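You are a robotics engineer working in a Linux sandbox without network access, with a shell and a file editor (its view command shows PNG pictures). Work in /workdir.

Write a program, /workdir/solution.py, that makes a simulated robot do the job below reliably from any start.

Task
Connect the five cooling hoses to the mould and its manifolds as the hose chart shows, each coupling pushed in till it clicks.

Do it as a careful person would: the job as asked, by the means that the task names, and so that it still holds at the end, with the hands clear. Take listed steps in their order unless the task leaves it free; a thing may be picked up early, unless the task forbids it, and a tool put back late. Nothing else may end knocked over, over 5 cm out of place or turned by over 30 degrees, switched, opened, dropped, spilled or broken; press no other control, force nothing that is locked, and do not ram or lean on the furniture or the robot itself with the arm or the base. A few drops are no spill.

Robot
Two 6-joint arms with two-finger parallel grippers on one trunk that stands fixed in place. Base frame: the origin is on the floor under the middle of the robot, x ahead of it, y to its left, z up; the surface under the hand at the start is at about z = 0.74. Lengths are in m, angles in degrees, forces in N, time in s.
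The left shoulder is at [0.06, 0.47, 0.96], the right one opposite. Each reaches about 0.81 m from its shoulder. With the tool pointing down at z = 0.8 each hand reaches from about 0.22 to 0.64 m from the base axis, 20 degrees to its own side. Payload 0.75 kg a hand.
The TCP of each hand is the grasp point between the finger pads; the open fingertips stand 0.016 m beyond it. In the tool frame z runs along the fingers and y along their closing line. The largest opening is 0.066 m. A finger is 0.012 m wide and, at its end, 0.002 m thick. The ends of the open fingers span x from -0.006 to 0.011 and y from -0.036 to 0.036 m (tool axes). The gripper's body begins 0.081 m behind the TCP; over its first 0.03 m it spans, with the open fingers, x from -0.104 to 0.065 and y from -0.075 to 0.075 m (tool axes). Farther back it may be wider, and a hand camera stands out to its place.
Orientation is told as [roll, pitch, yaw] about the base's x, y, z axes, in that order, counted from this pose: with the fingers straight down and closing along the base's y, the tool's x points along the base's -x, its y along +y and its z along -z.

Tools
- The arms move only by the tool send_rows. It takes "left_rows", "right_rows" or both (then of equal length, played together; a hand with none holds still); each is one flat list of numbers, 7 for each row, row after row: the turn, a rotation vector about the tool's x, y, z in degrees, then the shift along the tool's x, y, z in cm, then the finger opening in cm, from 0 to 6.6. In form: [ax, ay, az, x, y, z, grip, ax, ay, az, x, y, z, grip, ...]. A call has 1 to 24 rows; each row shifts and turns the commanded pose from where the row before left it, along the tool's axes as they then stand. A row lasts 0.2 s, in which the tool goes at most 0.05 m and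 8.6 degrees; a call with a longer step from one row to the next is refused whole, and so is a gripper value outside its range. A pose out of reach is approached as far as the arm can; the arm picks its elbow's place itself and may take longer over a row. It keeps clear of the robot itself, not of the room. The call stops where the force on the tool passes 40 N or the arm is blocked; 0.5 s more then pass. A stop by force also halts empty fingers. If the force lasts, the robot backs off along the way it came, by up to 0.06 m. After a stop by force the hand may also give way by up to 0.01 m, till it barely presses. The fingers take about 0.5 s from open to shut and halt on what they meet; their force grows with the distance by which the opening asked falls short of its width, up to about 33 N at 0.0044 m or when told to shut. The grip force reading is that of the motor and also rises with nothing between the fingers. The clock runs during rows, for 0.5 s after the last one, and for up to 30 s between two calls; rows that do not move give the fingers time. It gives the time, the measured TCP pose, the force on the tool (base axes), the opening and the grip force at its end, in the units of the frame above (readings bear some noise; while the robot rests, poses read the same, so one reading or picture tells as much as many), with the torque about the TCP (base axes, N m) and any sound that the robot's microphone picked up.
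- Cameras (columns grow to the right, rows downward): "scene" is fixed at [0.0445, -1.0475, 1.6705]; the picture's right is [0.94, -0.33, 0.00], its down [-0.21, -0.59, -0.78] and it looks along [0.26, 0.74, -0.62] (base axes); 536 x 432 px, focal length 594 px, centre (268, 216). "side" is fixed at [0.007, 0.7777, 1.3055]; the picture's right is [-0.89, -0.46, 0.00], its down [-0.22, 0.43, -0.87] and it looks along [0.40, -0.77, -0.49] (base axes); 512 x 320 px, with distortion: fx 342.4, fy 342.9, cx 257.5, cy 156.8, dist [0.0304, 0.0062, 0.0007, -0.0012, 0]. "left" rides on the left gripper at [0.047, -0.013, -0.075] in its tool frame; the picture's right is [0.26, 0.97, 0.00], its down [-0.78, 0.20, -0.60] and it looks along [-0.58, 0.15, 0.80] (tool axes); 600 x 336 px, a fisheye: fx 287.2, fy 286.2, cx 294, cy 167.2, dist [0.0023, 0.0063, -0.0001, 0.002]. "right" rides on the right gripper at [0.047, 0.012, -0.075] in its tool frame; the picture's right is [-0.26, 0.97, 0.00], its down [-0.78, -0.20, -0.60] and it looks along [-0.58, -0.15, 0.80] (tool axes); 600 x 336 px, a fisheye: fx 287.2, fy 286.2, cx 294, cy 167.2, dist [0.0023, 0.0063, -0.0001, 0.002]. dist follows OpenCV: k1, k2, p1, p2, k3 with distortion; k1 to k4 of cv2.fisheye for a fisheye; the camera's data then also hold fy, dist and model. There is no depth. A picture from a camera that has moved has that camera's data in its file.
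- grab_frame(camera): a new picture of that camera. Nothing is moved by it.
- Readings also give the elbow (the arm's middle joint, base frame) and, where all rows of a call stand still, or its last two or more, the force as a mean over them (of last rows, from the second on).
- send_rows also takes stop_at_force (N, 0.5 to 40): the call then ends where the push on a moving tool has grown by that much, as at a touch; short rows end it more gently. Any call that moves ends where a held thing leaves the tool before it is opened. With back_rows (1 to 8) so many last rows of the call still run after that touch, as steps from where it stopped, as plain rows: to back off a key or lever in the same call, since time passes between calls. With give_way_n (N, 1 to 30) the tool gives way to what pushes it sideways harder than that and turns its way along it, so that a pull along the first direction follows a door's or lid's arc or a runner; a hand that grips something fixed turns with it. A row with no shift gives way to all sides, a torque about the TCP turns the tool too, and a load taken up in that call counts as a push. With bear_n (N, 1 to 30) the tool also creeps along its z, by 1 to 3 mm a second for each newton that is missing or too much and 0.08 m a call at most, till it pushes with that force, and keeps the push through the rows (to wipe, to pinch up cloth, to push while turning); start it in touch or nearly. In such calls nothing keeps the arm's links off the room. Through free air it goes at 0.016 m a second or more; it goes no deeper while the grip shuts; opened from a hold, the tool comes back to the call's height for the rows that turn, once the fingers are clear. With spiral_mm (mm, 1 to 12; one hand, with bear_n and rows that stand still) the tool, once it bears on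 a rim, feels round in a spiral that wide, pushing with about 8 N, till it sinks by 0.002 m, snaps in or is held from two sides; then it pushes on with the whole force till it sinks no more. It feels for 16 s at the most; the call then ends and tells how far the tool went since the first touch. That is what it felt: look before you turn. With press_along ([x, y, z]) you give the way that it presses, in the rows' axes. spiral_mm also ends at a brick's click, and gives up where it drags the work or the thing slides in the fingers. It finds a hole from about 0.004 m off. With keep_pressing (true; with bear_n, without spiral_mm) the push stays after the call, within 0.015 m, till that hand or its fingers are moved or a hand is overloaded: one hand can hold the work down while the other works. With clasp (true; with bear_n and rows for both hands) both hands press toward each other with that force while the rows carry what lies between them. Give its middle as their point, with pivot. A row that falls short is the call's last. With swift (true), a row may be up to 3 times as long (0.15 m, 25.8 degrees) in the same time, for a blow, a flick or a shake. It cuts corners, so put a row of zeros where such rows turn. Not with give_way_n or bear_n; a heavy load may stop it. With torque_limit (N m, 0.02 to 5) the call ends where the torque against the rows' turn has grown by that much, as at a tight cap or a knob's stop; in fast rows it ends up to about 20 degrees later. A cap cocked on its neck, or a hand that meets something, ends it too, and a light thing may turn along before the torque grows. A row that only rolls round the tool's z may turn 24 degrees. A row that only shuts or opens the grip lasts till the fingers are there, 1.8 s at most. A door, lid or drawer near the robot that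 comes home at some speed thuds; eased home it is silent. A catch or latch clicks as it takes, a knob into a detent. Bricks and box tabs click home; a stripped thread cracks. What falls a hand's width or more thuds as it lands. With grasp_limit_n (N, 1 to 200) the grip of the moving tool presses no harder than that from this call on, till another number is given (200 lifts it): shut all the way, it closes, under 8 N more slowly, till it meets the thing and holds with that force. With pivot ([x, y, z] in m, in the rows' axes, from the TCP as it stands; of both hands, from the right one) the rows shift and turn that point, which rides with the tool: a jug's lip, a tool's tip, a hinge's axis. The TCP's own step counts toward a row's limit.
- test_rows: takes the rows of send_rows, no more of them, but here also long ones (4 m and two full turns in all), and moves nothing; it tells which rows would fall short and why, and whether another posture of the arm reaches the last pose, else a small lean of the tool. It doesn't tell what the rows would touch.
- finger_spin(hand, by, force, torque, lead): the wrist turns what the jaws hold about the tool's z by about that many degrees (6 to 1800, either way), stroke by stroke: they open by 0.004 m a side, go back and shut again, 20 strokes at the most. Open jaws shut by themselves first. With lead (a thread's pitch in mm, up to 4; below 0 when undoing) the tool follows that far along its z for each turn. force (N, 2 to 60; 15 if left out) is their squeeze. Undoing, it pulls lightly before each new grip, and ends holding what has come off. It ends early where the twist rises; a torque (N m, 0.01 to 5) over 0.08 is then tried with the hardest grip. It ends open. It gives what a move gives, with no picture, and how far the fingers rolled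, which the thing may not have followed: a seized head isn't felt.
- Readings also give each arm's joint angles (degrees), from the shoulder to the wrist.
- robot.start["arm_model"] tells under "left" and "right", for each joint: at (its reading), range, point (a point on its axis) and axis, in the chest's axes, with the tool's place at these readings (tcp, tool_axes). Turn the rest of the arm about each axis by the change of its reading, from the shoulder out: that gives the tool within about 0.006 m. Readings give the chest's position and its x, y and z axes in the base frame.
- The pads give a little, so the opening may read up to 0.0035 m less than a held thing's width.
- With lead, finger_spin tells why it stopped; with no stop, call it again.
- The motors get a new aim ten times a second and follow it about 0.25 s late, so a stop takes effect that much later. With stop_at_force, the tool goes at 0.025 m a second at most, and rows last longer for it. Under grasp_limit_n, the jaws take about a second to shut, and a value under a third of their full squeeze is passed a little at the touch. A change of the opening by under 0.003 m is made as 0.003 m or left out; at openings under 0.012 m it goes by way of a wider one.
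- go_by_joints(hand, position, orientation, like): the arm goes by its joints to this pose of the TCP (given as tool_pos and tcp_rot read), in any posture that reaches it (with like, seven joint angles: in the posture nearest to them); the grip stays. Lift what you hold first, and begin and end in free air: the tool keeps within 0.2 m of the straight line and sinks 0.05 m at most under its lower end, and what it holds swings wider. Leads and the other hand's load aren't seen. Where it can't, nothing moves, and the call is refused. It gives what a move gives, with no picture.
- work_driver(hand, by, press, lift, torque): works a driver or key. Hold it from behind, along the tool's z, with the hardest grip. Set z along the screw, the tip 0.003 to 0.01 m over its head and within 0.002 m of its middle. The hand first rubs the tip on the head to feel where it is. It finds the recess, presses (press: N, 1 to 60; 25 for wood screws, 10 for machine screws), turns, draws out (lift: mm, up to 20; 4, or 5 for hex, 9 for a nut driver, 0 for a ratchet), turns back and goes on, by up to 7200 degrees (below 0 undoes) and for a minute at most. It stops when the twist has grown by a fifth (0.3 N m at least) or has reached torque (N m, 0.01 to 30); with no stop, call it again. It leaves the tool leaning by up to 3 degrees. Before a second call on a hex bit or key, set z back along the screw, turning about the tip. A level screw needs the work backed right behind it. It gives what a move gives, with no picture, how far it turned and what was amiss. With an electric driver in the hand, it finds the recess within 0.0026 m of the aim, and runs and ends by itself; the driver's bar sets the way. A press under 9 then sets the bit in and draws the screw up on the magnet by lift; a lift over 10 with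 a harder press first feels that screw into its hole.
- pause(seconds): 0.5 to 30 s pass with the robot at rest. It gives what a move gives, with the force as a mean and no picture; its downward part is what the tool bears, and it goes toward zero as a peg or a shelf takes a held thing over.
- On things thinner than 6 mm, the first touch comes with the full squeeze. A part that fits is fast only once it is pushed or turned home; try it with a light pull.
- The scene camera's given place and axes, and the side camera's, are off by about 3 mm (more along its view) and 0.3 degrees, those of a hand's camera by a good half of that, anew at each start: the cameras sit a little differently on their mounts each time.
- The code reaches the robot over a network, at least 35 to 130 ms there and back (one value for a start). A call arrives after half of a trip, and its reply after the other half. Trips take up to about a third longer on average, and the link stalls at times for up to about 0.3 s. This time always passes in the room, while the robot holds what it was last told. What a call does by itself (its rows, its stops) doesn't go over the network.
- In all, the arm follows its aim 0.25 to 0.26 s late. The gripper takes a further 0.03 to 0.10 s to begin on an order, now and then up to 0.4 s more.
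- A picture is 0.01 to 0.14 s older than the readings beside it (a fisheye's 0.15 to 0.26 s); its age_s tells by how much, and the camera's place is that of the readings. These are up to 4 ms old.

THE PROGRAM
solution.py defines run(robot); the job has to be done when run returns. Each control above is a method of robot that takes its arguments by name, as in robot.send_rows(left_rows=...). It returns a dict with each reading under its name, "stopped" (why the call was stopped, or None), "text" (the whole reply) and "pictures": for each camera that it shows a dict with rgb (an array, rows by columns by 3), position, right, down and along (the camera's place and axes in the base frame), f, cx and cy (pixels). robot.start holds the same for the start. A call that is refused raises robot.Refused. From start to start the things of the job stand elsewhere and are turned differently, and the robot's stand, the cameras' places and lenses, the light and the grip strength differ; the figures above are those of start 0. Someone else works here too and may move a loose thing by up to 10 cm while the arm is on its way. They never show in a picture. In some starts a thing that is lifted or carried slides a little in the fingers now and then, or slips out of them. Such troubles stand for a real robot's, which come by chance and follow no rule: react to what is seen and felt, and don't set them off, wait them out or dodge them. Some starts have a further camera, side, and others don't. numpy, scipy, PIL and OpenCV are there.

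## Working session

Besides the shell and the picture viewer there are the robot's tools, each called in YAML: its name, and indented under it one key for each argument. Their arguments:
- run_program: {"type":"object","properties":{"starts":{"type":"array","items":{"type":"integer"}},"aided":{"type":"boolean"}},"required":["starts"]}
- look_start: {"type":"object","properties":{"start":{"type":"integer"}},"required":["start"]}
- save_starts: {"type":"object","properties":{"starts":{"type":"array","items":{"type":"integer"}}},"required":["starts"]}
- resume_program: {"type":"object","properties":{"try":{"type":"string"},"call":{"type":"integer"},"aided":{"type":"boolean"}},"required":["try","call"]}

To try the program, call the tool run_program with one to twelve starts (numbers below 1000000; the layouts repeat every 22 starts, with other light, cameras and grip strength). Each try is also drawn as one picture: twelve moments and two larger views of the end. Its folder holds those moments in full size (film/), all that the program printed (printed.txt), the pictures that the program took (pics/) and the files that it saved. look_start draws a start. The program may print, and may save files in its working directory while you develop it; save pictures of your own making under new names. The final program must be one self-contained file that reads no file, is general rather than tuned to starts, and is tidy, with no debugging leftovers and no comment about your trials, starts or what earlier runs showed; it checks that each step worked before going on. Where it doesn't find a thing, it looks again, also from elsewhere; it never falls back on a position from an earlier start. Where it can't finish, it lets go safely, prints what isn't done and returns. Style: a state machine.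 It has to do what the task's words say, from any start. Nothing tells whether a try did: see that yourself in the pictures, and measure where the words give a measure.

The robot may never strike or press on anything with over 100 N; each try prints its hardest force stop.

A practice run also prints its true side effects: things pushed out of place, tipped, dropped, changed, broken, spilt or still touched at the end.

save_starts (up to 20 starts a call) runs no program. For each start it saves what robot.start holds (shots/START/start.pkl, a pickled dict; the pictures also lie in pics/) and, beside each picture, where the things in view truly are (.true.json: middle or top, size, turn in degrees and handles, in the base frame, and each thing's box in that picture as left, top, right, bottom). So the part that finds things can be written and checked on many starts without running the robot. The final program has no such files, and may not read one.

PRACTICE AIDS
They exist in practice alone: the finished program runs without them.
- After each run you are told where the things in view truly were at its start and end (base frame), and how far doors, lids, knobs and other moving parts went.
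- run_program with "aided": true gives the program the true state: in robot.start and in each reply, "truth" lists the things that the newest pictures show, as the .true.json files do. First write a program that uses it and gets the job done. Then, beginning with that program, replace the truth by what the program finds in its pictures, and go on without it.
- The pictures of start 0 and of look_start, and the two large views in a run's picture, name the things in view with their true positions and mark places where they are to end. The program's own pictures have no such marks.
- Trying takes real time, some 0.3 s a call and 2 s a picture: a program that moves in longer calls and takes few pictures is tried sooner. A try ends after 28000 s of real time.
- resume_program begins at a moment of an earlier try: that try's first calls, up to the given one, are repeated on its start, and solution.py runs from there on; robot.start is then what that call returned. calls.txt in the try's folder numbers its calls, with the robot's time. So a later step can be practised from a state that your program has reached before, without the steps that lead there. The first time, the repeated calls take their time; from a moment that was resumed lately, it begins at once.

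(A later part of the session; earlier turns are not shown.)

run_program:
  starts: [400,401,402,403,404,405,406,407,408,409,410]

```text
start 400: the program ran to its end; ended at 813 s after 602 calls; force stops 0; side effects: none; picture: runs/050_start400/film.png
truly, at the start (base frame, m): blue hose middle [0.352, 0.381, 0.745]; blue coupling middle [0.444, 0.467, 0.748], turned -75.0 degrees; blue coupling middle [0.474, 0.351, 0.748], turned -75.0 degrees; blue hose middle [0.319, 0.094, 0.745]; blue coupling middle [0.413, 0.179, 0.748], turned -77.0 degrees; blue coupling middle [0.441, 0.062, 0.748], turned -77.0 degrees; black hose middle [0.329, -0.067, 0.748]; black coupling middle [0.43, 0.006, 0.748], turned -81.0 degrees; black coupling middle [0.448, -0.109, 0.748], turned -82.0 degrees; red hose middle [0.29, -0.078, 0.745]; red coupling middle [0.404, -0.05, 0.748], turned -108.0 degrees; red coupling middle [0.391, -0.162, 0.748], turned -105.0 degrees; red hose middle [0.33, -0.296, 0.745]; red coupling middle [0.455, -0.281, 0.748], turned -112.0 degrees; red coupling middle [0.411, -0.393, 0.748], turned -112.0 degrees
truly, at the end (base frame, m): blue hose middle [0.405, 0.237, 0.773]; blue coupling middle [0.513, 0.312, 0.79], turned -90.0 degrees; blue coupling middle [0.513, 0.162, 0.79], turned -90.0 degrees; blue hose middle [0.409, 0.169, 0.772]; blue coupling middle [0.513, 0.265, 0.79], turned -90.0 degrees; blue coupling middle [0.513, 0.073, 0.79], turned -90.0 degrees; black hose middle [0.404, 0.05, 0.775]; black coupling middle [0.513, 0.117, 0.79], turned -90.0 degrees; black coupling middle [0.513, -0.018, 0.79], turned -90.0 degrees; red hose middle [0.41, -0.068, 0.77]; red coupling middle [0.513, 0.028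, 0.789], turned -90.0 degrees; red coupling middle [0.513, -0.165, 0.79], turned -90.0 degrees; red hose middle [0.405, -0.137, 0.774]; red coupling middle [0.513, -0.063, 0.79], turned -90.0 degrees; red coupling middle [0.513, -0.212, 0.79], turned -90.0 degrees
All five hoses are connected.

start 401: the program ran to its end; ended at 982 s after 785 calls; force stops 3, the hardest at 40 N; side effects: none; picture: runs/050_start401/film.png
truly, at the start (base frame, m): blue hose middle [0.271, 0.231, 0.745]; blue coupling middle [0.385, 0.27, 0.748], turned -100.0 degrees; blue coupling middle [0.38, 0.176, 0.748], turned -88.0 degrees; blue hose middle [0.301, 0.02, 0.745]; blue coupling middle [0.416, 0.072, 0.748], turned -94.0 degrees; blue coupling middle [0.409, -0.045, 0.748], turned -93.0 degrees; black hose middle [0.351, 0.1, 0.748]; black coupling middle [0.483, 0.119, 0.748], turned -104.0 degrees; black coupling middle [0.429, 0.007, 0.748], turned -109.0 degrees; red hose middle [0.316, -0.219, 0.745]; red coupling middle [0.418, -0.143, 0.748], turned -82.0 degrees; red coupling middle [0.435, -0.262, 0.748], turned -82.0 degrees; red hose middle [0.371, -0.438, 0.745]; red coupling middle [0.488, -0.391, 0.748], turned -97.0 degrees; red coupling middle [0.474, -0.511, 0.748], turned -97.0 degrees
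truly, at the end (base frame, m): blue hose middle [0.404, 0.136, 0.776]; blue coupling middle [0.513, 0.212, 0.79], turned -90.0 degrees; blue coupling middle [0.513, 0.062, 0.79], turned -90.0 degrees; blue hose middle [0.408, 0.068, 0.774]; blue coupling middle [0.513, 0.165, 0.79], turned -90.0 degrees; blue coupling middle [0.513, -0.027, 0.789], turned -90.0 degrees; black hose middle [0.404, -0.048, 0.772]; black coupling middle [0.513, 0.017, 0.79], turned -90.0 degrees; black coupling middle [0.513, -0.117, 0.79], turned -91.0 degrees; red hose middle [0.409, -0.179, 0.772]; red coupling middle [0.512, -0.073, 0.79], turned -88.0 degrees; red coupling middle [0.513, -0.265, 0.79], turned -91.0 degrees; red hose middle [0.41, -0.216, 0.773]; red coupling middle [0.513, -0.162, 0.79], turned -90.0 degrees; red coupling middle [0.512, -0.311, 0.79], turned -91.0 degrees
Setback: the coupling did not click
All five hoses are connected.

start 402: the program ran to its end; ended at 921 s after 695 calls; force stops 0; side effects: none; picture: runs/050_start402/film.png
truly, at the start (base frame, m): blue hose middle [0.467, 0.471, 0.745]; blue coupling middle [0.59, 0.497, 0.748], turned -107.0 degrees; blue coupling middle [0.556, 0.382, 0.748], turned -107.0 degrees; blue hose middle [0.354, 0.141, 0.745]; blue coupling middle [0.468, 0.195, 0.748], turned -92.0 degrees; blue coupling middle [0.463, 0.075, 0.748], turned -94.0 degrees; black hose middle [0.35, 0.107, 0.748]; black coupling middle [0.472, 0.12, 0.748], turned -114.0 degrees; black coupling middle [0.432, 0.007, 0.748], turned -114.0 degrees; red hose middle [0.342, -0.075, 0.745]; red coupling middle [0.467, -0.055, 0.748], turned -109.0 degrees; red coupling middle [0.427, -0.168, 0.748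], turned -109.0 degrees; red hose middle [0.44, -0.304, 0.745]; red coupling middle [0.566, -0.304, 0.748], turned -118.0 degrees; red coupling middle [0.509, -0.41, 0.748], turned -118.0 degrees
truly, at the end (base frame, m): blue hose middle [0.405, 0.237, 0.774]; blue coupling middle [0.513, 0.312, 0.79], turned -90.0 degrees; blue coupling middle [0.513, 0.163, 0.79], turned -90.0 degrees; blue hose middle [0.409, 0.169, 0.771]; blue coupling middle [0.513, 0.265, 0.79], turned -90.0 degrees; blue coupling middle [0.513, 0.073, 0.79], turned -90.0 degrees; black hose middle [0.404, 0.051, 0.772]; black coupling middle [0.513, 0.117, 0.79], turned -90.0 degrees; black coupling middle [0.513, -0.017, 0.79], turned -90.0 degrees; red hose middle [0.405, -0.139, 0.773]; red coupling middle [0.513, -0.063, 0.79], turned -90.0 degrees; red coupling middle [0.513, -0.212, 0.789], turned -89.0 degrees; red hose middle [0.409, -0.068, 0.773]; red coupling middle [0.513, 0.028, 0.79], turned -90.0 degrees; red coupling middle [0.513, -0.165, 0.79], turned -90.0 degrees
All five hoses are connected.

start 403: the program ran to its end; ended at 810 s after 640 calls; force stops 1, the hardest at 40 N; side effects: none; picture: runs/050_start403/film.png
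truly, at the start (base frame, m): blue hose middle [0.356, 0.434, 0.745]; blue coupling middle [0.435, 0.533, 0.748], turned -67.0 degrees; blue coupling middle [0.482, 0.423, 0.748], turned -67.0 degrees; blue hose middle [0.295, 0.165, 0.745]; blue coupling middle [0.41, 0.216, 0.748], turned -94.0 degrees; blue coupling middle [0.402, 0.096, 0.748], turned -95.0 degrees; black hose middle [0.301, 0.136, 0.748]; black coupling middle [0.428, 0.166, 0.748], turned -102.0 degrees; black coupling middle [0.391, 0.056, 0.748], turned -101.0 degrees; red hose middle [0.342, -0.042, 0.745]; red coupling middle [0.468, -0.028, 0.748], turned -112.0 degrees; red coupling middle [0.424, -0.139, 0.748], turned -112.0 degrees; red hose middle [0.359, -0.32, 0.745]; red coupling middle [0.412, -0.205, 0.748], turned -53.0 degrees; red coupling middle [0.484, -0.301, 0.748], turned -53.0 degrees
truly, at the end (base frame, m): blue hose middle [0.405, 0.287, 0.773]; blue coupling middle [0.513, 0.362, 0.789], turned -91.0 degrees; blue coupling middle [0.513, 0.213, 0.79], turned -90.0 degrees; blue hose middle [0.409, 0.218, 0.77]; blue coupling middle [0.513, 0.315, 0.79], turned -89.0 degrees; blue coupling middle [0.513, 0.123, 0.79], turned -90.0 degrees; black hose middle [0.404, 0.102, 0.771]; black coupling middle [0.513, 0.168, 0.79], turned -90.0 degrees; black coupling middle [0.513, 0.033, 0.79], turned -91.0 degrees; red hose middle [0.408, -0.019, 0.774]; red coupling middle [0.513, 0.078, 0.79], turned -90.0 degrees; red coupling middle [0.513, -0.115, 0.79], turned -90.0 degrees; red hose middle [0.404, -0.086, 0.776]; red coupling middle [0.513, -0.012, 0.789], turned -90.0 degrees; red coupling middle [0.513, -0.162, 0.79], turned -90.0 degrees
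Setback: the coupling has turned too far in the fingers
All five hoses are connected.

start 404: the program ran to its end; ended at 784 s after 615 calls; force stops 0; side effects: none; picture: runs/050_start404/film.png
truly, at the start (base frame, m): blue hose middle [0.352, 0.396, 0.748]; blue coupling middle [0.418, 0.497, 0.748], turned -62.0 degrees; blue coupling middle [0.477, 0.41, 0.748], turned -59.0 degrees; blue hose middle [0.348, 0.281, 0.748]; blue coupling middle [0.465, 0.32, 0.748], turned -99.0 degrees; blue coupling middle [0.453, 0.211, 0.748], turned -99.0 degrees; black hose middle [0.359, 0.163, 0.745]; black coupling middle [0.432, 0.268, 0.748], turned -60.0 degrees; black coupling middle [0.484, 0.161, 0.748], turned -63.0 degrees; red hose middle [0.339, 0.034, 0.745]; red coupling middle [0.462, 0.076, 0.748], turned -97.0 degrees; red coupling middle [0.437, -0.041, 0.748], turned -99.0 degrees; red hose middle [0.33, -0.258, 0.745]; red coupling middle [0.454, -0.235, 0.748], turned -108.0 degrees; red coupling middle [0.418, -0.349, 0.748], turned -108.0 degrees
truly, at the end (base frame, m): blue hose middle [0.404, 0.287, 0.777]; blue coupling middle [0.513, 0.362, 0.79], turned -90.0 degrees; blue coupling middle [0.513, 0.213, 0.79], turned -90.0 degrees; blue hose middle [0.408, 0.219, 0.776]; blue coupling middle [0.513, 0.315, 0.79], turned -90.0 degrees; blue coupling middle [0.513, 0.123, 0.79], turned -90.0 degrees; black hose middle [0.404, 0.099, 0.773]; black coupling middle [0.513, 0.168, 0.79], turned -90.0 degrees; black coupling middle [0.513, 0.032, 0.79], turned -90.0 degrees; red hose middle [0.409, -0.019, 0.771]; red coupling middle [0.513, 0.077, 0.79], turned -90.0 degrees; red coupling middle [0.513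, -0.115, 0.79], turned -90.0 degrees; red hose middle [0.405, -0.087, 0.773]; red coupling middle [0.513, -0.013, 0.79], turned -90.0 degrees; red coupling middle [0.513, -0.162, 0.79], turned -90.0 degrees
All five hoses are connected.

start 405: the program ran to its end; ended at 859 s after 667 calls; force stops 1, the hardest at 40 N; side effects: none; picture: runs/050_start405/film.png
truly, at the start (base frame, m): blue hose middle [0.358, 0.441, 0.745]; blue coupling middle [0.484, 0.457, 0.748], turned -111.0 degrees; blue coupling middle [0.44, 0.345, 0.748], turned -111.0 degrees; blue hose middle [0.313, 0.255, 0.745]; blue coupling middle [0.431, 0.3, 0.748], turned -97.0 degrees; blue coupling middle [0.415, 0.181, 0.748], turned -97.0 degrees; black hose middle [0.327, 0.05, 0.745]; black coupling middle [0.432, 0.12, 0.748], turned -85.0 degrees; black coupling middle [0.443, 0.0, 0.748], turned -85.0 degrees; red hose middle [0.349, -0.083, 0.745]; red coupling middle [0.471, -0.05, 0.748], turned -103.0 degrees; red coupling middle [0.443, -0.167, 0.748], turned -103.0 degrees; red hose middle [0.359, -0.332, 0.745]; red coupling middle [0.477, -0.288, 0.748], turned -98.0 degrees; red coupling middle [0.46, -0.407, 0.748], turned -98.0 degrees
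truly, at the end (base frame, m): blue hose middle [0.404, 0.236, 0.777]; blue coupling middle [0.513, 0.312, 0.79], turned -90.0 degrees; blue coupling middle [0.513, 0.163, 0.79], turned -89.0 degrees; blue hose middle [0.408, 0.172, 0.774]; blue coupling middle [0.513, 0.265, 0.79], turned -90.0 degrees; blue coupling middle [0.513, 0.074, 0.79], turned -92.0 degrees; black hose middle [0.405, 0.05, 0.768]; black coupling middle [0.513, 0.118, 0.79], turned -90.0 degrees; black coupling middle [0.513, -0.017, 0.79], turned -90.0 degrees; red hose middle [0.405, -0.137, 0.774]; red coupling middle [0.513, -0.062, 0.79], turned -90.0 degrees; red coupling middle [0.513, -0.212, 0.79], turned -90.0 degrees; red hose middle [0.409, -0.067, 0.773]; red coupling middle [0.513, 0.028, 0.79], turned -90.0 degrees; red coupling middle [0.513, -0.165, 0.79], turned -90.0 degrees
Setback: the coupling has turned too far in the fingers
All five hoses are connected.

start 406: the program ran to its end; ended at 800 s after 610 calls; force stops 0; side effects: none; picture: runs/050_start406/film.png
truly, at the start (base frame, m): blue hose middle [0.309, 0.475, 0.748]; blue coupling middle [0.398, 0.496, 0.749], turned 120.0 degrees; blue coupling middle [0.402, 0.416, 0.748], turned 40.0 degrees; blue hose middle [0.341, 0.278, 0.745]; blue coupling middle [0.467, 0.3, 0.748], turned -107.0 degrees; blue coupling middle [0.427, 0.187, 0.748], turned -109.0 degrees; black hose middle [0.325, 0.15, 0.745]; black coupling middle [0.451, 0.13, 0.748], turned -127.0 degrees; black coupling middle [0.376, 0.036, 0.748], turned -128.0 degrees; red hose middle [0.329, -0.163, 0.745]; red coupling middle [0.421, -0.076, 0.748], turned -75.0 degrees; red coupling middle [0.452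, -0.192, 0.748], turned -75.0 degrees; red hose middle [0.401, -0.355, 0.745]; red coupling middle [0.465, -0.246, 0.748], turned -58.0 degrees; red coupling middle [0.528, -0.348, 0.748], turned -58.0 degrees
truly, at the end (base frame, m): blue hose middle [0.436, 0.256, 0.805]; blue coupling middle [0.513, 0.163, 0.79], turned 89.0 degrees; blue coupling middle [0.513, 0.312, 0.79], turned -90.0 degrees; blue hose middle [0.408, 0.169, 0.774]; blue coupling middle [0.513, 0.265, 0.79], turned -90.0 degrees; blue coupling middle [0.513, 0.073, 0.79], turned -90.0 degrees; black hose middle [0.405, 0.05, 0.768]; black coupling middle [0.513, 0.117, 0.79], turned -90.0 degrees; black coupling middle [0.513, -0.017, 0.79], turned -90.0 degrees; red hose middle [0.409, -0.068, 0.773]; red coupling middle [0.513, 0.028, 0.79], turned -90.0 degrees; red coupling middle [0.513, -0.165, 0.79], turned -90.0 degrees; red hose middle [0.405, -0.137, 0.775]; red coupling middle [0.513, -0.063, 0.79], turned -90.0 degrees; red coupling middle [0.513, -0.212, 0.79], turned -90.0 degrees
All five hoses are connected.

start 407: the program ran to its end; ended at 773 s after 591 calls; force stops 0; side effects: none; picture: runs/050_start407/film.png
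truly, at the start (base frame, m): blue hose middle [0.371, 0.423, 0.745]; blue coupling middle [0.448, 0.521, 0.748], turned -65.0 degrees; blue coupling middle [0.498, 0.412, 0.748], turned -65.0 degrees; blue hose middle [0.305, 0.248, 0.745]; blue coupling middle [0.379, 0.35, 0.748], turned -64.0 degrees; blue coupling middle [0.431, 0.242, 0.748], turned -64.0 degrees; black hose middle [0.329, 0.117, 0.745]; black coupling middle [0.449, 0.159, 0.748], turned -99.0 degrees; black coupling middle [0.43, 0.04, 0.748], turned -99.0 degrees; red hose middle [0.298, -0.066, 0.745]; red coupling middle [0.417, -0.022, 0.748], turned -98.0 degrees; red coupling middle [0.4, -0.141, 0.748], turned -98.0 degrees; red hose middle [0.371, -0.331, 0.745]; red coupling middle [0.437, -0.223, 0.748], turned -60.0 degrees; red coupling middle [0.498, -0.327, 0.748], turned -60.0 degrees
truly, at the end (base frame, m): blue hose middle [0.404, 0.289, 0.775]; blue coupling middle [0.513, 0.362, 0.79], turned -90.0 degrees; blue coupling middle [0.513, 0.213, 0.79], turned -90.0 degrees; blue hose middle [0.409, 0.218, 0.774]; blue coupling middle [0.513, 0.315, 0.79], turned -90.0 degrees; blue coupling middle [0.513, 0.123, 0.79], turned -90.0 degrees; black hose middle [0.405, 0.1, 0.769]; black coupling middle [0.513, 0.167, 0.79], turned -90.0 degrees; black coupling middle [0.513, 0.032, 0.79], turned -90.0 degrees; red hose middle [0.408, -0.019, 0.775]; red coupling middle [0.513, 0.077, 0.79], turned -90.0 degrees; red coupling middle [0.513, -0.115, 0.79], turned -90.0 degrees; red hose middle [0.404, -0.087, 0.776]; red coupling middle [0.513, -0.013, 0.79], turned -90.0 degrees; red coupling middle [0.513, -0.162, 0.79], turned -90.0 degrees
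All five hoses are connected.

start 408: the program ran to its end; ended at 829 s after 659 calls; force stops 1, the hardest at 40 N; side effects: none; picture: runs/050_start408/film.png
truly, at the start (base frame, m): blue hose middle [0.263, 0.338, 0.745]; blue coupling middle [0.386, 0.369, 0.748], turned -105.0 degrees; blue coupling middle [0.356, 0.253, 0.748], turned -105.0 degrees; blue hose middle [0.267, 0.122, 0.747]; blue coupling middle [0.375, 0.183, 0.748], turned -88.0 degrees; blue coupling middle [0.382, 0.069, 0.748], turned -89.0 degrees; black hose middle [0.303, 0.06, 0.745]; black coupling middle [0.418, 0.114, 0.748], turned -93.0 degrees; black coupling middle [0.411, -0.006, 0.748], turned -93.0 degrees; red hose middle [0.31, -0.178, 0.745]; red coupling middle [0.397, -0.086, 0.748], turned -72.0 degrees; red coupling middle [0.434, -0.2, 0.748], turned -72.0 degrees; red hose middle [0.359, -0.41, 0.745]; red coupling middle [0.428, -0.304, 0.748], turned -61.0 degrees; red coupling middle [0.486, -0.409, 0.748], turned -61.0 degrees
truly, at the end (base frame, m): blue hose middle [0.404, 0.237, 0.777]; blue coupling middle [0.513, 0.312, 0.79], turned -90.0 degrees; blue coupling middle [0.513, 0.162, 0.79], turned -89.0 degrees; blue hose middle [0.408, 0.17, 0.774]; blue coupling middle [0.513, 0.265, 0.79], turned -90.0 degrees; blue coupling middle [0.513, 0.073, 0.79], turned -92.0 degrees; black hose middle [0.405, 0.05, 0.769]; black coupling middle [0.513, 0.117, 0.79], turned -90.0 degrees; black coupling middle [0.513, -0.018, 0.79], turned -89.0 degrees; red hose middle [0.409, -0.068, 0.773]; red coupling middle [0.513, 0.028, 0.79], turned -90.0 degrees; red coupling middle [0.513, -0.165, 0.79], turned -90.0 degrees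; red hose middle [0.405, -0.137, 0.773]; red coupling middle [0.513, -0.063, 0.79], turned -90.0 degrees; red coupling middle [0.513, -0.212, 0.79], turned -90.0 degrees
All five hoses are connected.

start 409: the program ran to its end; ended at 763 s after 601 calls; force stops 1, the hardest at 40 N; side effects: none; picture: runs/050_start409/film.png
truly, at the start (base frame, m): blue hose middle [0.385, 0.485, 0.745]; blue coupling middle [0.511, 0.499, 0.748], turned -112.0 degrees; blue coupling middle [0.467, 0.388, 0.748], turned -112.0 degrees; blue hose middle [0.362, 0.303, 0.745]; blue coupling middle [0.488, 0.32, 0.748], turned -111.0 degrees; blue coupling middle [0.445, 0.208, 0.748], turned -111.0 degrees; black hose middle [0.313, 0.023, 0.745]; black coupling middle [0.414, 0.099, 0.748], turned -82.0 degrees; black coupling middle [0.432, -0.02, 0.748], turned -82.0 degrees; red hose middle [0.359, -0.165, 0.745]; red coupling middle [0.422, -0.057, 0.748], turned -61.0 degrees; red coupling middle [0.498, -0.188, 0.748], turned -78.0 degrees; red hose middle [0.362, -0.153, 0.752]; red coupling middle [0.485, -0.134, 0.748], turned -109.0 degrees; red coupling middle [0.448, -0.246, 0.749], turned -110.0 degrees
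truly, at the end (base frame, m): blue hose middle [0.404, 0.236, 0.777]; blue coupling middle [0.513, 0.312, 0.79], turned -90.0 degrees; blue coupling middle [0.513, 0.162, 0.79], turned -90.0 degrees; blue hose middle [0.408, 0.169, 0.775]; blue coupling middle [0.513, 0.265, 0.79], turned -90.0 degrees; blue coupling middle [0.513, 0.073, 0.79], turned -90.0 degrees; black hose middle [0.405, 0.051, 0.769]; black coupling middle [0.513, 0.117, 0.79], turned -90.0 degrees; black coupling middle [0.513, -0.017, 0.79], turned -90.0 degrees; red hose middle [0.405, -0.138, 0.772]; red coupling middle [0.513, -0.063, 0.79], turned -90.0 degrees; red coupling middle [0.513, -0.212, 0.79], turned -89.0 degrees; red hose middle [0.409, -0.068, 0.772]; red coupling middle [0.513, 0.028, 0.79], turned -90.0 degrees; red coupling middle [0.513, -0.165, 0.79], turned -89.0 degrees
All five hoses are connected.

start 410: the program ran to its end; ended at 769 s after 572 calls; force stops 0; side effects: none; picture: runs/050_start410/film.png
truly, at the start (base frame, m): blue hose middle [0.37, 0.478, 0.745]; blue coupling middle [0.491, 0.516, 0.748], turned -101.0 degrees; blue coupling middle [0.468, 0.398, 0.748], turned -101.0 degrees; blue hose middle [0.27, 0.11, 0.748]; blue coupling middle [0.372, 0.178, 0.748], turned -83.0 degrees; blue coupling middle [0.389, 0.069, 0.748], turned -84.0 degrees; black hose middle [0.327, 0.057, 0.745]; black coupling middle [0.442, 0.109, 0.748], turned -94.0 degrees; black coupling middle [0.434, -0.01, 0.748], turned -94.0 degrees; red hose middle [0.342, -0.132, 0.745]; red coupling middle [0.454, -0.075, 0.748], turned -91.0 degrees; red coupling middle [0.452, -0.195, 0.748], turned -91.0 degrees; red hose middle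 [0.248, -0.18, 0.748]; red coupling middle [0.37, -0.143, 0.748], turned -99.0 degrees; red coupling middle [0.345, -0.261, 0.748], turned -103.0 degrees
truly, at the end (base frame, m): blue hose middle [0.404, 0.237, 0.776]; blue coupling middle [0.513, 0.312, 0.79], turned -90.0 degrees; blue coupling middle [0.513, 0.162, 0.79], turned -90.0 degrees; blue hose middle [0.408, 0.169, 0.775]; blue coupling middle [0.513, 0.265, 0.79], turned -90.0 degrees; blue coupling middle [0.513, 0.073, 0.79], turned -90.0 degrees; black hose middle [0.405, 0.051, 0.769]; black coupling middle [0.513, 0.117, 0.79], turned -90.0 degrees; black coupling middle [0.513, -0.017, 0.79], turned -90.0 degrees; red hose middle [0.406, -0.138, 0.77]; red coupling middle [0.513, -0.063, 0.79], turned -89.0 degrees; red coupling middle [0.513, -0.212, 0.79], turned -90.0 degrees; red hose middle [0.408, -0.068, 0.775]; red coupling middle [0.513, 0.027, 0.79], turned -90.0 degrees; red coupling middle [0.513, -0.165, 0.79], turned -90.0 degrees
All five hoses are connected.
```

View /workdir/runs/050_start406/film.png

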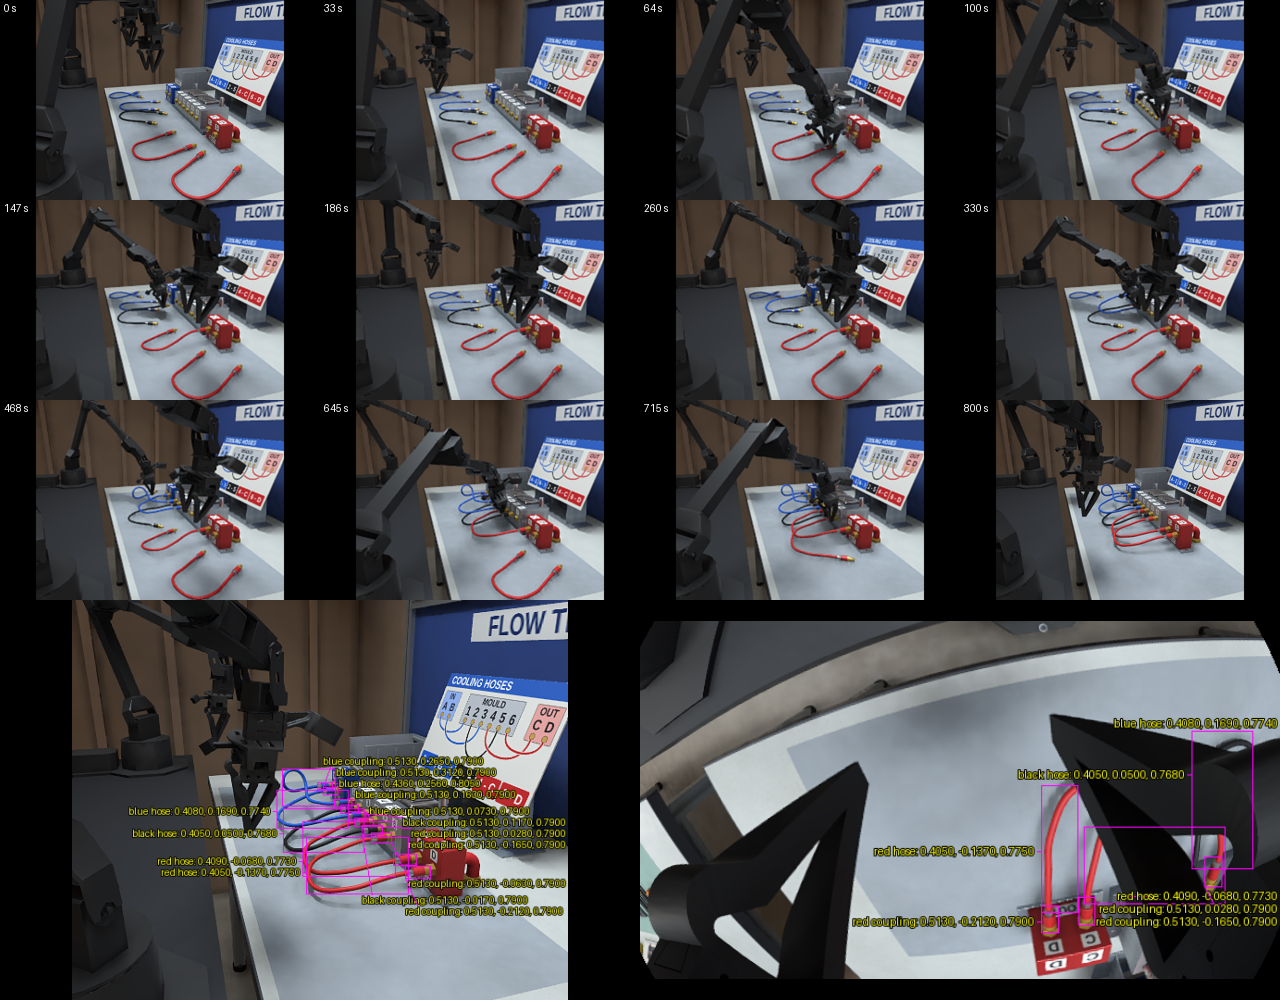

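run_program:
  starts: [411,412,413,414,415,416,417,418,419,420,421]

```text
start 411: the program ran to its end; ended at 695 s after 556 calls; force stops 0; side effects: none; picture: runs/051_start411/film.png
truly, at the start (base frame, m): blue hose middle [0.34, 0.203, 0.745]; blue coupling middle [0.383, 0.316, 0.748], turned -52.0 degrees; blue coupling middle [0.471, 0.228, 0.748], turned -56.0 degrees; blue hose middle [0.309, 0.171, 0.748]; blue coupling middle [0.411, 0.23, 0.748], turned -86.0 degrees; blue coupling middle [0.422, 0.166, 0.748], turned -64.0 degrees; black hose middle [0.356, 0.054, 0.748]; black coupling middle [0.465, 0.096, 0.748], turned -102.0 degrees; black coupling middle [0.466, -0.025, 0.748], turned -104.0 degrees; red hose middle [0.301, 0.024, 0.745]; red coupling middle [0.429, 0.062, 0.748], turned -99.0 degrees; red coupling middle [0.388, -0.067, 0.748], turned -105.0 degrees; red hose middle [0.323, -0.192, 0.745]; red coupling middle [0.434, -0.13, 0.748], turned -89.0 degrees; red coupling middle [0.435, -0.25, 0.748], turned -89.0 degrees
truly, at the end (base frame, m): blue hose middle [0.405, 0.237, 0.771]; blue coupling middle [0.513, 0.312, 0.79], turned -90.0 degrees; blue coupling middle [0.513, 0.162, 0.79], turned -90.0 degrees; blue hose middle [0.408, 0.168, 0.778]; blue coupling middle [0.513, 0.265, 0.79], turned -90.0 degrees; blue coupling middle [0.513, 0.073, 0.79], turned -90.0 degrees; black hose middle [0.404, 0.051, 0.774]; black coupling middle [0.513, 0.117, 0.79], turned -90.0 degrees; black coupling middle [0.513, -0.017, 0.79], turned -90.0 degrees; red hose middle [0.409, -0.068, 0.772]; red coupling middle [0.513, 0.027, 0.79], turned -90.0 degrees; red coupling middle [0.513, -0.165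, 0.79], turned -90.0 degrees; red hose middle [0.406, -0.138, 0.769]; red coupling middle [0.513, -0.062, 0.79], turned -90.0 degrees; red coupling middle [0.513, -0.212, 0.79], turned -90.0 degrees
All five hoses are connected.

start 412: the program ran to its end; ended at 831 s after 631 calls; force stops 0; side effects: none; picture: runs/051_start412/film.png
truly, at the start (base frame, m): blue hose middle [0.261, 0.334, 0.745]; blue coupling middle [0.323, 0.444, 0.748], turned -58.0 degrees; blue coupling middle [0.387, 0.343, 0.748], turned -58.0 degrees; blue hose middle [0.285, 0.116, 0.748]; blue coupling middle [0.408, 0.142, 0.748], turned -104.0 degrees; blue coupling middle [0.378, 0.036, 0.748], turned -103.0 degrees; black hose middle [0.348, 0.173, 0.745]; black coupling middle [0.465, 0.223, 0.748], turned -95.0 degrees; black coupling middle [0.454, 0.103, 0.748], turned -95.0 degrees; red hose middle [0.319, -0.044, 0.745]; red coupling middle [0.446, -0.045, 0.748], turned -118.0 degrees; red coupling middle [0.388, -0.15, 0.748], turned -118.0 degrees; red hose middle [0.35, -0.32, 0.745]; red coupling middle [0.434, -0.226, 0.748], turned -70.0 degrees; red coupling middle [0.475, -0.338, 0.748], turned -70.0 degrees
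truly, at the end (base frame, m): blue hose middle [0.407, 0.17, 0.782]; blue coupling middle [0.513, 0.265, 0.79], turned -90.0 degrees; blue coupling middle [0.513, 0.073, 0.79], turned -91.0 degrees; blue hose middle [0.413, 0.208, 0.777]; blue coupling middle [0.513, 0.312, 0.79], turned -89.0 degrees; blue coupling middle [0.512, 0.162, 0.789], turned -89.0 degrees; black hose middle [0.407, 0.065, 0.772]; black coupling middle [0.513, 0.118, 0.79], turned -90.0 degrees; black coupling middle [0.513, -0.017, 0.79], turned -90.0 degrees; red hose middle [0.41, -0.068, 0.769]; red coupling middle [0.513, 0.028, 0.79], turned -90.0 degrees; red coupling middle [0.513, -0.165, 0.79], turned -90.0 degrees; red hose middle [0.405, -0.136, 0.771]; red coupling middle [0.513, -0.062, 0.79], turned -90.0 degrees; red coupling middle [0.513, -0.212, 0.789], turned -90.0 degrees
All five hoses are connected.

start 413: the program ran to its end; ended at 767 s after 606 calls; force stops 1, the hardest at 40 N; side effects: none; picture: runs/051_start413/film.png
truly, at the start (base frame, m): blue hose middle [0.356, 0.47, 0.745]; blue coupling middle [0.472, 0.514, 0.748], turned -97.0 degrees; blue coupling middle [0.461, 0.395, 0.748], turned -102.0 degrees; blue hose middle [0.352, 0.332, 0.745]; blue coupling middle [0.482, 0.336, 0.748], turned -115.0 degrees; blue coupling middle [0.423, 0.231, 0.748], turned -116.0 degrees; black hose middle [0.34, -0.076, 0.745]; black coupling middle [0.44, -0.001, 0.748], turned -84.0 degrees; black coupling middle [0.46, -0.127, 0.748], turned -85.0 degrees; red hose middle [0.313, -0.081, 0.747]; red coupling middle [0.439, -0.08, 0.748], turned -114.0 degrees; red coupling middle [0.39, -0.175, 0.748], turned -113.0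 degrees; red hose middle [0.381, -0.284, 0.745]; red coupling middle [0.467, -0.191, 0.748], turned -71.0 degrees; red coupling middle [0.505, -0.305, 0.748], turned -71.0 degrees
truly, at the end (base frame, m): blue hose middle [0.405, 0.237, 0.775]; blue coupling middle [0.513, 0.312, 0.79], turned -90.0 degrees; blue coupling middle [0.513, 0.162, 0.79], turned -90.0 degrees; blue hose middle [0.409, 0.168, 0.773]; blue coupling middle [0.513, 0.265, 0.79], turned -89.0 degrees; blue coupling middle [0.513, 0.073, 0.79], turned -90.0 degrees; black hose middle [0.409, 0.031, 0.768]; black coupling middle [0.513, 0.117, 0.79], turned -89.0 degrees; black coupling middle [0.513, -0.017, 0.79], turned -90.0 degrees; red hose middle [0.412, -0.111, 0.774]; red coupling middle [0.513, -0.062, 0.789], turned -91.0 degrees; red coupling middle [0.513, -0.212, 0.79], turned -90.0 degrees; red hose middle [0.407, -0.069, 0.779]; red coupling middle [0.513, 0.027, 0.79], turned -90.0 degrees; red coupling middle [0.513, -0.165, 0.79], turned -90.0 degrees
All five hoses are connected.

start 414: the program ran to its end; ended at 771 s after 584 calls; force stops 1, the hardest at 40 N; side effects: none; picture: runs/051_start414/film.png
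truly, at the start (base frame, m): blue hose middle [0.37, 0.536, 0.745]; blue coupling middle [0.494, 0.513, 0.748], turned -129.0 degrees; blue coupling middle [0.419, 0.419, 0.748], turned -129.0 degrees; blue hose middle [0.314, 0.33, 0.745]; blue coupling middle [0.429, 0.347, 0.748], turned -109.0 degrees; blue coupling middle [0.417, 0.274, 0.748], turned -91.0 degrees; black hose middle [0.328, 0.175, 0.745]; black coupling middle [0.456, 0.181, 0.748], turned -116.0 degrees; black coupling middle [0.4, 0.075, 0.748], turned -113.0 degrees; red hose middle [0.377, 0.003, 0.749]; red coupling middle [0.491, 0.068, 0.748], turned -93.0 degrees; red coupling middle [0.484, -0.051, 0.748], turned -93.0 degrees; red hose middle [0.346, -0.22, 0.745]; red coupling middle [0.471, -0.2, 0.748], turned -109.0 degrees; red coupling middle [0.431, -0.313, 0.748], turned -109.0 degrees
truly, at the end (base frame, m): blue hose middle [0.404, 0.287, 0.776]; blue coupling middle [0.513, 0.362, 0.79], turned -90.0 degrees; blue coupling middle [0.513, 0.213, 0.79], turned -90.0 degrees; blue hose middle [0.408, 0.218, 0.776]; blue coupling middle [0.513, 0.315, 0.79], turned -90.0 degrees; blue coupling middle [0.513, 0.123, 0.79], turned -90.0 degrees; black hose middle [0.404, 0.098, 0.775]; black coupling middle [0.513, 0.168, 0.79], turned -90.0 degrees; black coupling middle [0.513, 0.032, 0.79], turned -90.0 degrees; red hose middle [0.41, -0.025, 0.77]; red coupling middle [0.513, 0.077, 0.79], turned -88.0 degrees; red coupling middle [0.513, -0.115, 0.79], turned -90.0 degrees; red hose middle [0.405, -0.086, 0.774]; red coupling middle [0.513, -0.012, 0.79], turned -90.0 degrees; red coupling middle [0.513, -0.162, 0.79], turned -90.0 degrees
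All five hoses are connected.

start 415: the program ran to its end; ended at 800 s after 587 calls; force stops 0; side effects: none; picture: runs/051_start415/film.png
truly, at the start (base frame, m): blue hose middle [0.344, 0.49, 0.745]; blue coupling middle [0.469, 0.469, 0.748], turned -128.0 degrees; blue coupling middle [0.395, 0.374, 0.748], turned -128.0 degrees; blue hose middle [0.316, 0.191, 0.745]; blue coupling middle [0.384, 0.297, 0.748], turned -61.0 degrees; blue coupling middle [0.442, 0.192, 0.748], turned -61.0 degrees; black hose middle [0.304, 0.037, 0.748]; black coupling middle [0.382, 0.131, 0.748], turned -68.0 degrees; black coupling middle [0.43, 0.036, 0.748], turned -64.0 degrees; red hose middle [0.326, 0.001, 0.745]; red coupling middle [0.437, 0.066, 0.748], turned -86.0 degrees; red coupling middle [0.438, -0.054, 0.748], turned -87.0 degrees; red hose middle [0.316, -0.172, 0.745]; red coupling middle [0.441, -0.153, 0.748], turned -110.0 degrees; red coupling middle [0.4, -0.266, 0.748], turned -110.0 degrees
truly, at the end (base frame, m): blue hose middle [0.404, 0.236, 0.777]; blue coupling middle [0.513, 0.312, 0.79], turned -90.0 degrees; blue coupling middle [0.513, 0.163, 0.79], turned -90.0 degrees; blue hose middle [0.408, 0.169, 0.777]; blue coupling middle [0.513, 0.265, 0.79], turned -90.0 degrees; blue coupling middle [0.513, 0.073, 0.79], turned -91.0 degrees; black hose middle [0.404, 0.051, 0.774]; black coupling middle [0.513, 0.118, 0.79], turned -90.0 degrees; black coupling middle [0.513, -0.017, 0.79], turned -90.0 degrees; red hose middle [0.409, -0.068, 0.772]; red coupling middle [0.513, 0.028, 0.79], turned -90.0 degrees; red coupling middle [0.513, -0.165, 0.79], turned -90.0 degrees; red hose middle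 [0.406, -0.139, 0.768]; red coupling middle [0.513, -0.063, 0.79], turned -89.0 degrees; red coupling middle [0.513, -0.212, 0.79], turned -90.0 degrees
All five hoses are connected.

start 416: the program ran to its end; ended at 756 s after 577 calls; force stops 0; side effects: none; picture: runs/051_start416/film.png
truly, at the start (base frame, m): blue hose middle [0.312, 0.266, 0.745]; blue coupling middle [0.4, 0.356, 0.748], turned -72.0 degrees; blue coupling middle [0.436, 0.242, 0.748], turned -72.0 degrees; blue hose middle [0.369, 0.044, 0.745]; blue coupling middle [0.488, 0.086, 0.748], turned -99.0 degrees; blue coupling middle [0.47, -0.033, 0.748], turned -99.0 degrees; black hose middle [0.307, -0.021, 0.748]; black coupling middle [0.421, 0.033, 0.748], turned -90.0 degrees; black coupling middle [0.416, -0.079, 0.748], turned -91.0 degrees; red hose middle [0.313, -0.225, 0.745]; red coupling middle [0.422, -0.162, 0.748], turned -88.0 degrees; red coupling middle [0.426, -0.282, 0.748], turned -88.0 degrees; red hose middle [0.262, -0.37, 0.745]; red coupling middle [0.384, -0.339, 0.748], turned -104.0 degrees; red coupling middle [0.355, -0.455, 0.748], turned -104.0 degrees
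truly, at the end (base frame, m): blue hose middle [0.405, 0.136, 0.773]; blue coupling middle [0.513, 0.212, 0.79], turned -90.0 degrees; blue coupling middle [0.513, 0.062, 0.79], turned -90.0 degrees; blue hose middle [0.41, 0.069, 0.77]; blue coupling middle [0.513, 0.165, 0.79], turned -90.0 degrees; blue coupling middle [0.513, -0.027, 0.79], turned -90.0 degrees; black hose middle [0.405, -0.052, 0.77]; black coupling middle [0.513, 0.017, 0.79], turned -90.0 degrees; black coupling middle [0.513, -0.118, 0.79], turned -90.0 degrees; red hose middle [0.408, -0.169, 0.774]; red coupling middle [0.513, -0.073, 0.789], turned -90.0 degrees; red coupling middle [0.513, -0.265, 0.79], turned -90.0 degrees; red hose middle [0.404, -0.236, 0.776]; red coupling middle [0.513, -0.163, 0.79], turned -90.0 degrees; red coupling middle [0.513, -0.312, 0.79], turned -90.0 degrees
All five hoses are connected.

start 417: the program ran to its end; ended at 824 s after 612 calls; force stops 1, the hardest at 40 N; side effects: none; picture: runs/051_start417/film.png
truly, at the start (base frame, m): blue hose middle [0.381, 0.321, 0.745]; blue coupling middle [0.501, 0.359, 0.748], turned -101.0 degrees; blue coupling middle [0.479, 0.242, 0.748], turned -101.0 degrees; blue hose middle [0.315, 0.135, 0.745]; blue coupling middle [0.428, 0.191, 0.748], turned -92.0 degrees; blue coupling middle [0.425, 0.071, 0.748], turned -92.0 degrees; black hose middle [0.346, 0.001, 0.745]; black coupling middle [0.472, -0.014, 0.748], turned -125.0 degrees; black coupling middle [0.403, -0.112, 0.748], turned -125.0 degrees; red hose middle [0.31, -0.197, 0.745]; red coupling middle [0.432, -0.162, 0.748], turned -102.0 degrees; red coupling middle [0.407, -0.279, 0.748], turned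 -102.0 degrees; red hose middle [0.392, -0.408, 0.745]; red coupling middle [0.478, -0.315, 0.748], turned -71.0 degrees; red coupling middle [0.517, -0.429, 0.748], turned -71.0 degrees
truly, at the end (base frame, m): blue hose middle [0.405, 0.137, 0.774]; blue coupling middle [0.513, 0.212, 0.79], turned -90.0 degrees; blue coupling middle [0.513, 0.062, 0.79], turned -90.0 degrees; blue hose middle [0.409, 0.068, 0.773]; blue coupling middle [0.513, 0.165, 0.79], turned -90.0 degrees; blue coupling middle [0.513, -0.028, 0.79], turned -90.0 degrees; black hose middle [0.406, -0.052, 0.767]; black coupling middle [0.513, 0.017, 0.79], turned -90.0 degrees; black coupling middle [0.513, -0.118, 0.79], turned -90.0 degrees; red hose middle [0.409, -0.169, 0.773]; red coupling middle [0.513, -0.073, 0.79], turned -90.0 degrees; red coupling middle [0.513, -0.265, 0.79], turned -90.0 degrees; red hose middle [0.404, -0.237, 0.776]; red coupling middle [0.513, -0.163, 0.79], turned -90.0 degrees; red coupling middle [0.513, -0.312, 0.79], turned -90.0 degrees
All five hoses are connected.

start 418: the program ran to its end; ended at 885 s after 658 calls; force stops 2, the hardest at 40 N; side effects: none; picture: runs/051_start418/film.png
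truly, at the start (base frame, m): blue hose middle [0.402, 0.433, 0.745]; blue coupling middle [0.528, 0.422, 0.748], turned -123.0 degrees; blue coupling middle [0.463, 0.322, 0.748], turned -123.0 degrees; blue hose middle [0.323, 0.094, 0.745]; blue coupling middle [0.439, 0.144, 0.748], turned -95.0 degrees; blue coupling middle [0.428, 0.025, 0.748], turned -95.0 degrees; black hose middle [0.297, 0.005, 0.748]; black coupling middle [0.414, 0.054, 0.748], turned -93.0 degrees; black coupling middle [0.404, -0.058, 0.748], turned -93.0 degrees; red hose middle [0.319, -0.171, 0.745]; red coupling middle [0.437, -0.126, 0.748], turned -97.0 degrees; red coupling middle [0.421, -0.245, 0.748], turned -97.0 degrees; red hose middle [0.372, -0.422, 0.745]; red coupling middle [0.474, -0.347, 0.748], turned -82.0 degrees; red coupling middle [0.49, -0.466, 0.748], turned -82.0 degrees
truly, at the end (base frame, m): blue hose middle [0.405, 0.187, 0.772]; blue coupling middle [0.513, 0.262, 0.79], turned -90.0 degrees; blue coupling middle [0.513, 0.113, 0.79], turned -90.0 degrees; blue hose middle [0.41, 0.119, 0.77]; blue coupling middle [0.513, 0.215, 0.79], turned -90.0 degrees; blue coupling middle [0.513, 0.023, 0.79], turned -90.0 degrees; black hose middle [0.404, 0.0, 0.771]; black coupling middle [0.513, 0.068, 0.79], turned -90.0 degrees; black coupling middle [0.513, -0.068, 0.79], turned -90.0 degrees; red hose middle [0.408, -0.12, 0.774]; red coupling middle [0.513, -0.023, 0.79], turned -88.0 degrees; red coupling middle [0.513, -0.215, 0.79], turned -90.0 degrees; red hose middle [0.404, -0.187, 0.775]; red coupling middle [0.513, -0.113, 0.79], turned -90.0 degrees; red coupling middle [0.513, -0.262, 0.79], turned -90.0 degrees
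All five hoses are connected.

start 419: the program ran to its end; ended at 1024 s after 777 calls; force stops 1, the hardest at 42 N; side effects: none; picture: runs/051_start419/film.png
truly, at the start (base frame, m): blue hose middle [0.266, 0.319, 0.747]; blue coupling middle [0.383, 0.334, 0.748], turned -115.0 degrees; blue coupling middle [0.358, 0.234, 0.749], turned -105.0 degrees; blue hose middle [0.369, 0.228, 0.745]; blue coupling middle [0.481, 0.288, 0.748], turned -88.0 degrees; blue coupling middle [0.481, 0.169, 0.748], turned -92.0 degrees; black hose middle [0.344, 0.054, 0.746]; black coupling middle [0.471, 0.113, 0.748], turned -114.0 degrees; black coupling middle [0.421, 0.003, 0.748], turned -114.0 degrees; red hose middle [0.257, -0.054, 0.748]; red coupling middle [0.347, 0.037, 0.749], turned -70.0 degrees; red coupling middle [0.377, -0.072, 0.748], turned -70.0 degrees; red hose middle [0.402, -0.301, 0.745]; red coupling middle [0.528, -0.316, 0.748], turned -125.0 degrees; red coupling middle [0.458, -0.414, 0.748], turned -125.0 degrees
truly, at the end (base frame, m): blue hose middle [0.409, 0.167, 0.774]; blue coupling middle [0.513, 0.265, 0.79], turned -90.0 degrees; blue coupling middle [0.513, 0.073, 0.79], turned -90.0 degrees; blue hose middle [0.404, 0.238, 0.774]; blue coupling middle [0.513, 0.312, 0.79], turned -91.0 degrees; blue coupling middle [0.513, 0.163, 0.79], turned -90.0 degrees; black hose middle [0.422, 0.008, 0.775]; black coupling middle [0.513, 0.118, 0.79], turned -90.0 degrees; black coupling middle [0.513, -0.017, 0.79], turned -90.0 degrees; red hose middle [0.406, -0.136, 0.768]; red coupling middle [0.513, -0.062, 0.79], turned -90.0 degrees; red coupling middle [0.513, -0.212, 0.789], turned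 -91.0 degrees; red hose middle [0.409, -0.068, 0.775]; red coupling middle [0.513, 0.028, 0.79], turned -90.0 degrees; red coupling middle [0.513, -0.165, 0.79], turned -90.0 degrees
Setback: the coupling did not click
All five hoses are connected.

start 420: the program ran to its end; ended at 920 s after 676 calls; force stops 0; side effects: none; picture: runs/051_start420/film.png
truly, at the start (base frame, m): blue hose middle [0.396, 0.465, 0.745]; blue coupling middle [0.471, 0.567, 0.748], turned -65.0 degrees; blue coupling middle [0.521, 0.457, 0.748], turned -63.0 degrees; blue hose middle [0.316, 0.356, 0.745]; blue coupling middle [0.427, 0.305, 0.748], turned -141.0 degrees; blue coupling middle [0.363, 0.251, 0.748], turned -126.0 degrees; black hose middle [0.258, 0.143, 0.745]; black coupling middle [0.379, 0.182, 0.748], turned -97.0 degrees; black coupling middle [0.359, 0.083, 0.748], turned -91.0 degrees; red hose middle [0.293, -0.005, 0.745]; red coupling middle [0.421, -0.016, 0.748], turned -122.0 degrees; red coupling middle [0.352, -0.114, 0.748], turned -123.0 degrees; red hose middle [0.293, -0.29, 0.745]; red coupling middle [0.353, -0.179, 0.748], turned -57.0 degrees; red coupling middle [0.419, -0.28, 0.748], turned -57.0 degrees
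truly, at the end (base frame, m): blue hose middle [0.355, 0.287, 0.775]; blue coupling middle [0.463, 0.362, 0.79], turned -91.0 degrees; blue coupling middle [0.463, 0.212, 0.79], turned -90.0 degrees; blue hose middle [0.359, 0.218, 0.774]; blue coupling middle [0.463, 0.315, 0.79], turned -90.0 degrees; blue coupling middle [0.463, 0.123, 0.79], turned -90.0 degrees; black hose middle [0.355, 0.1, 0.768]; black coupling middle [0.463, 0.167, 0.79], turned -90.0 degrees; black coupling middle [0.463, 0.032, 0.79], turned -90.0 degrees; red hose middle [0.358, -0.019, 0.775]; red coupling middle [0.463, 0.077, 0.79], turned -89.0 degrees; red coupling middle [0.463, -0.115, 0.79], turned -90.0 degrees; red hose middle [0.354, -0.086, 0.776]; red coupling middle [0.463, -0.012, 0.79], turned -90.0 degrees; red coupling middle [0.463, -0.162, 0.79], turned -90.0 degrees
All five hoses are connected.

start 421: the program ran to its end; ended at 804 s after 628 calls; force stops 1, the hardest at 40 N; side effects: none; picture: runs/051_start421/film.png
truly, at the start (base frame, m): blue hose middle [0.458, 0.494, 0.745]; blue coupling middle [0.579, 0.529, 0.748], turned -102.0 degrees; blue coupling middle [0.554, 0.412, 0.748], turned -102.0 degrees; blue hose middle [0.314, 0.288, 0.745]; blue coupling middle [0.44, 0.278, 0.748], turned -123.0 degrees; blue coupling middle [0.375, 0.177, 0.748], turned -123.0 degrees; black hose middle [0.351, 0.057, 0.745]; black coupling middle [0.464, 0.115, 0.748], turned -91.0 degrees; black coupling middle [0.461, -0.004, 0.748], turned -91.0 degrees; red hose middle [0.296, -0.033, 0.748]; red coupling middle [0.399, 0.04, 0.748], turned -79.0 degrees; red coupling middle [0.414, -0.071, 0.748], turned -80.0 degrees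; red hose middle [0.322, -0.234, 0.745]; red coupling middle [0.448, -0.248, 0.748], turned -124.0 degrees; red coupling middle [0.381, -0.347, 0.748], turned -124.0 degrees
truly, at the end (base frame, m): blue hose middle [0.404, 0.236, 0.779]; blue coupling middle [0.513, 0.312, 0.79], turned -90.0 degrees; blue coupling middle [0.513, 0.163, 0.79], turned -90.0 degrees; blue hose middle [0.408, 0.169, 0.776]; blue coupling middle [0.513, 0.265, 0.79], turned -90.0 degrees; blue coupling middle [0.513, 0.073, 0.79], turned -90.0 degrees; black hose middle [0.405, 0.05, 0.769]; black coupling middle [0.513, 0.118, 0.79], turned -90.0 degrees; black coupling middle [0.513, -0.017, 0.79], turned -90.0 degrees; red hose middle [0.408, -0.069, 0.774]; red coupling middle [0.513, 0.027, 0.79], turned -89.0 degrees; red coupling middle [0.513, -0.165, 0.79], turned -90.0 degrees; red hose middle [0.404, -0.136, 0.776]; red coupling middle [0.513, -0.063, 0.79], turned -90.0 degrees; red coupling middle [0.513, -0.212, 0.79], turned -90.0 degrees
All five hoses are connected.
```

```bash
cd /workdir; cmp solution.py final_v6.py && echo "solution == final_v6"; ls runs/051_start419; for d in runs/05[01]_start4*; do echo "$d: $(tr '\n' '|' < $d/printed.txt)"; done
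```

```text
solution == final_v6
calls.txt
film
film.png
pics
printed.txt
solution.py
runs/050_start400: All five hoses are connected.|
runs/050_start401: Setback: the coupling did not click|All five hoses are connected.|
runs/050_start402: All five hoses are connected.|
runs/050_start403: Setback: the coupling has turned too far in the fingers|All five hoses are connected.|
runs/050_start404: All five hoses are connected.|
runs/050_start405: Setback: the coupling has turned too far in the fingers|All five hoses are connected.|
runs/050_start406: All five hoses are connected.|
runs/050_start407: All five hoses are connected.|
runs/050_start408: All five hoses are connected.|
runs/050_start409: All five hoses are connected.|
runs/050_start410: All five hoses are connected.|
runs/051_start411: All five hoses are connected.|
runs/051_start412: All five hoses are connected.|
runs/051_start413: All five hoses are connected.|
runs/051_start414: All five hoses are connected.|
runs/051_start415: All five hoses are connected.|
runs/051_start416: All five hoses are connected.|
runs/051_start417: All five hoses are connected.|
runs/051_start418: All five hoses are connected.|
runs/051_start419: Setback: the coupling did not click|All five hoses are connected.|
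runs/051_start420: All five hoses are connected.|
runs/051_start421: All five hoses are connected.|
```

```bash
cd /workdir; grep -n "open(\|pickle\|truth\|np.load\|np.save\|imwrite\|import " solution.py; echo; grep -n "#" solution.py | cut -c1-170; echo; grep -n -i "start [0-9]\|layout\|earlier run\|trial" solution.py; python3 -m pyflakes solution.py 2>&1 | head
```

```text
9:import copy
10:import itertools
11:import math
13:import cv2
14:import numpy as np
15:from scipy import ndimage
16:from scipy.spatial.transform import Rotation

18:# ---------------------------------------------------------------- geometry
80:# ---------------------------------------------------------------- pictures
85:# Outlines of the two fingers in the left hand's picture (pixels) at three openings; the right hand's are mirrored.
211:# The finger's inner face in the tool frame: its end, and how its front and back edges run toward the wrist.
251:# ---------------------------------------------------------------- the mould
252:# The mould's frame: the origin lies on the table under the middle of its front face; x leads into it, y to the left.
410:# ---------------------------------------------------------------- an arm's geometry and its errors
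536:# ---------------------------------------------------------------- couplings
537:# Places along a coupling's axis count from its middle toward its nose.
790:# ---------------------------------------------------------------- hoses
892:# ---------------------------------------------------------------- moving a hand
1057:# ---------------------------------------------------------------- choosing the next move
1314:# ---------------------------------------------------------------- the job
1430:    # Moving about and looking
1522:    # States
python3.13: No module named pyflakes
```

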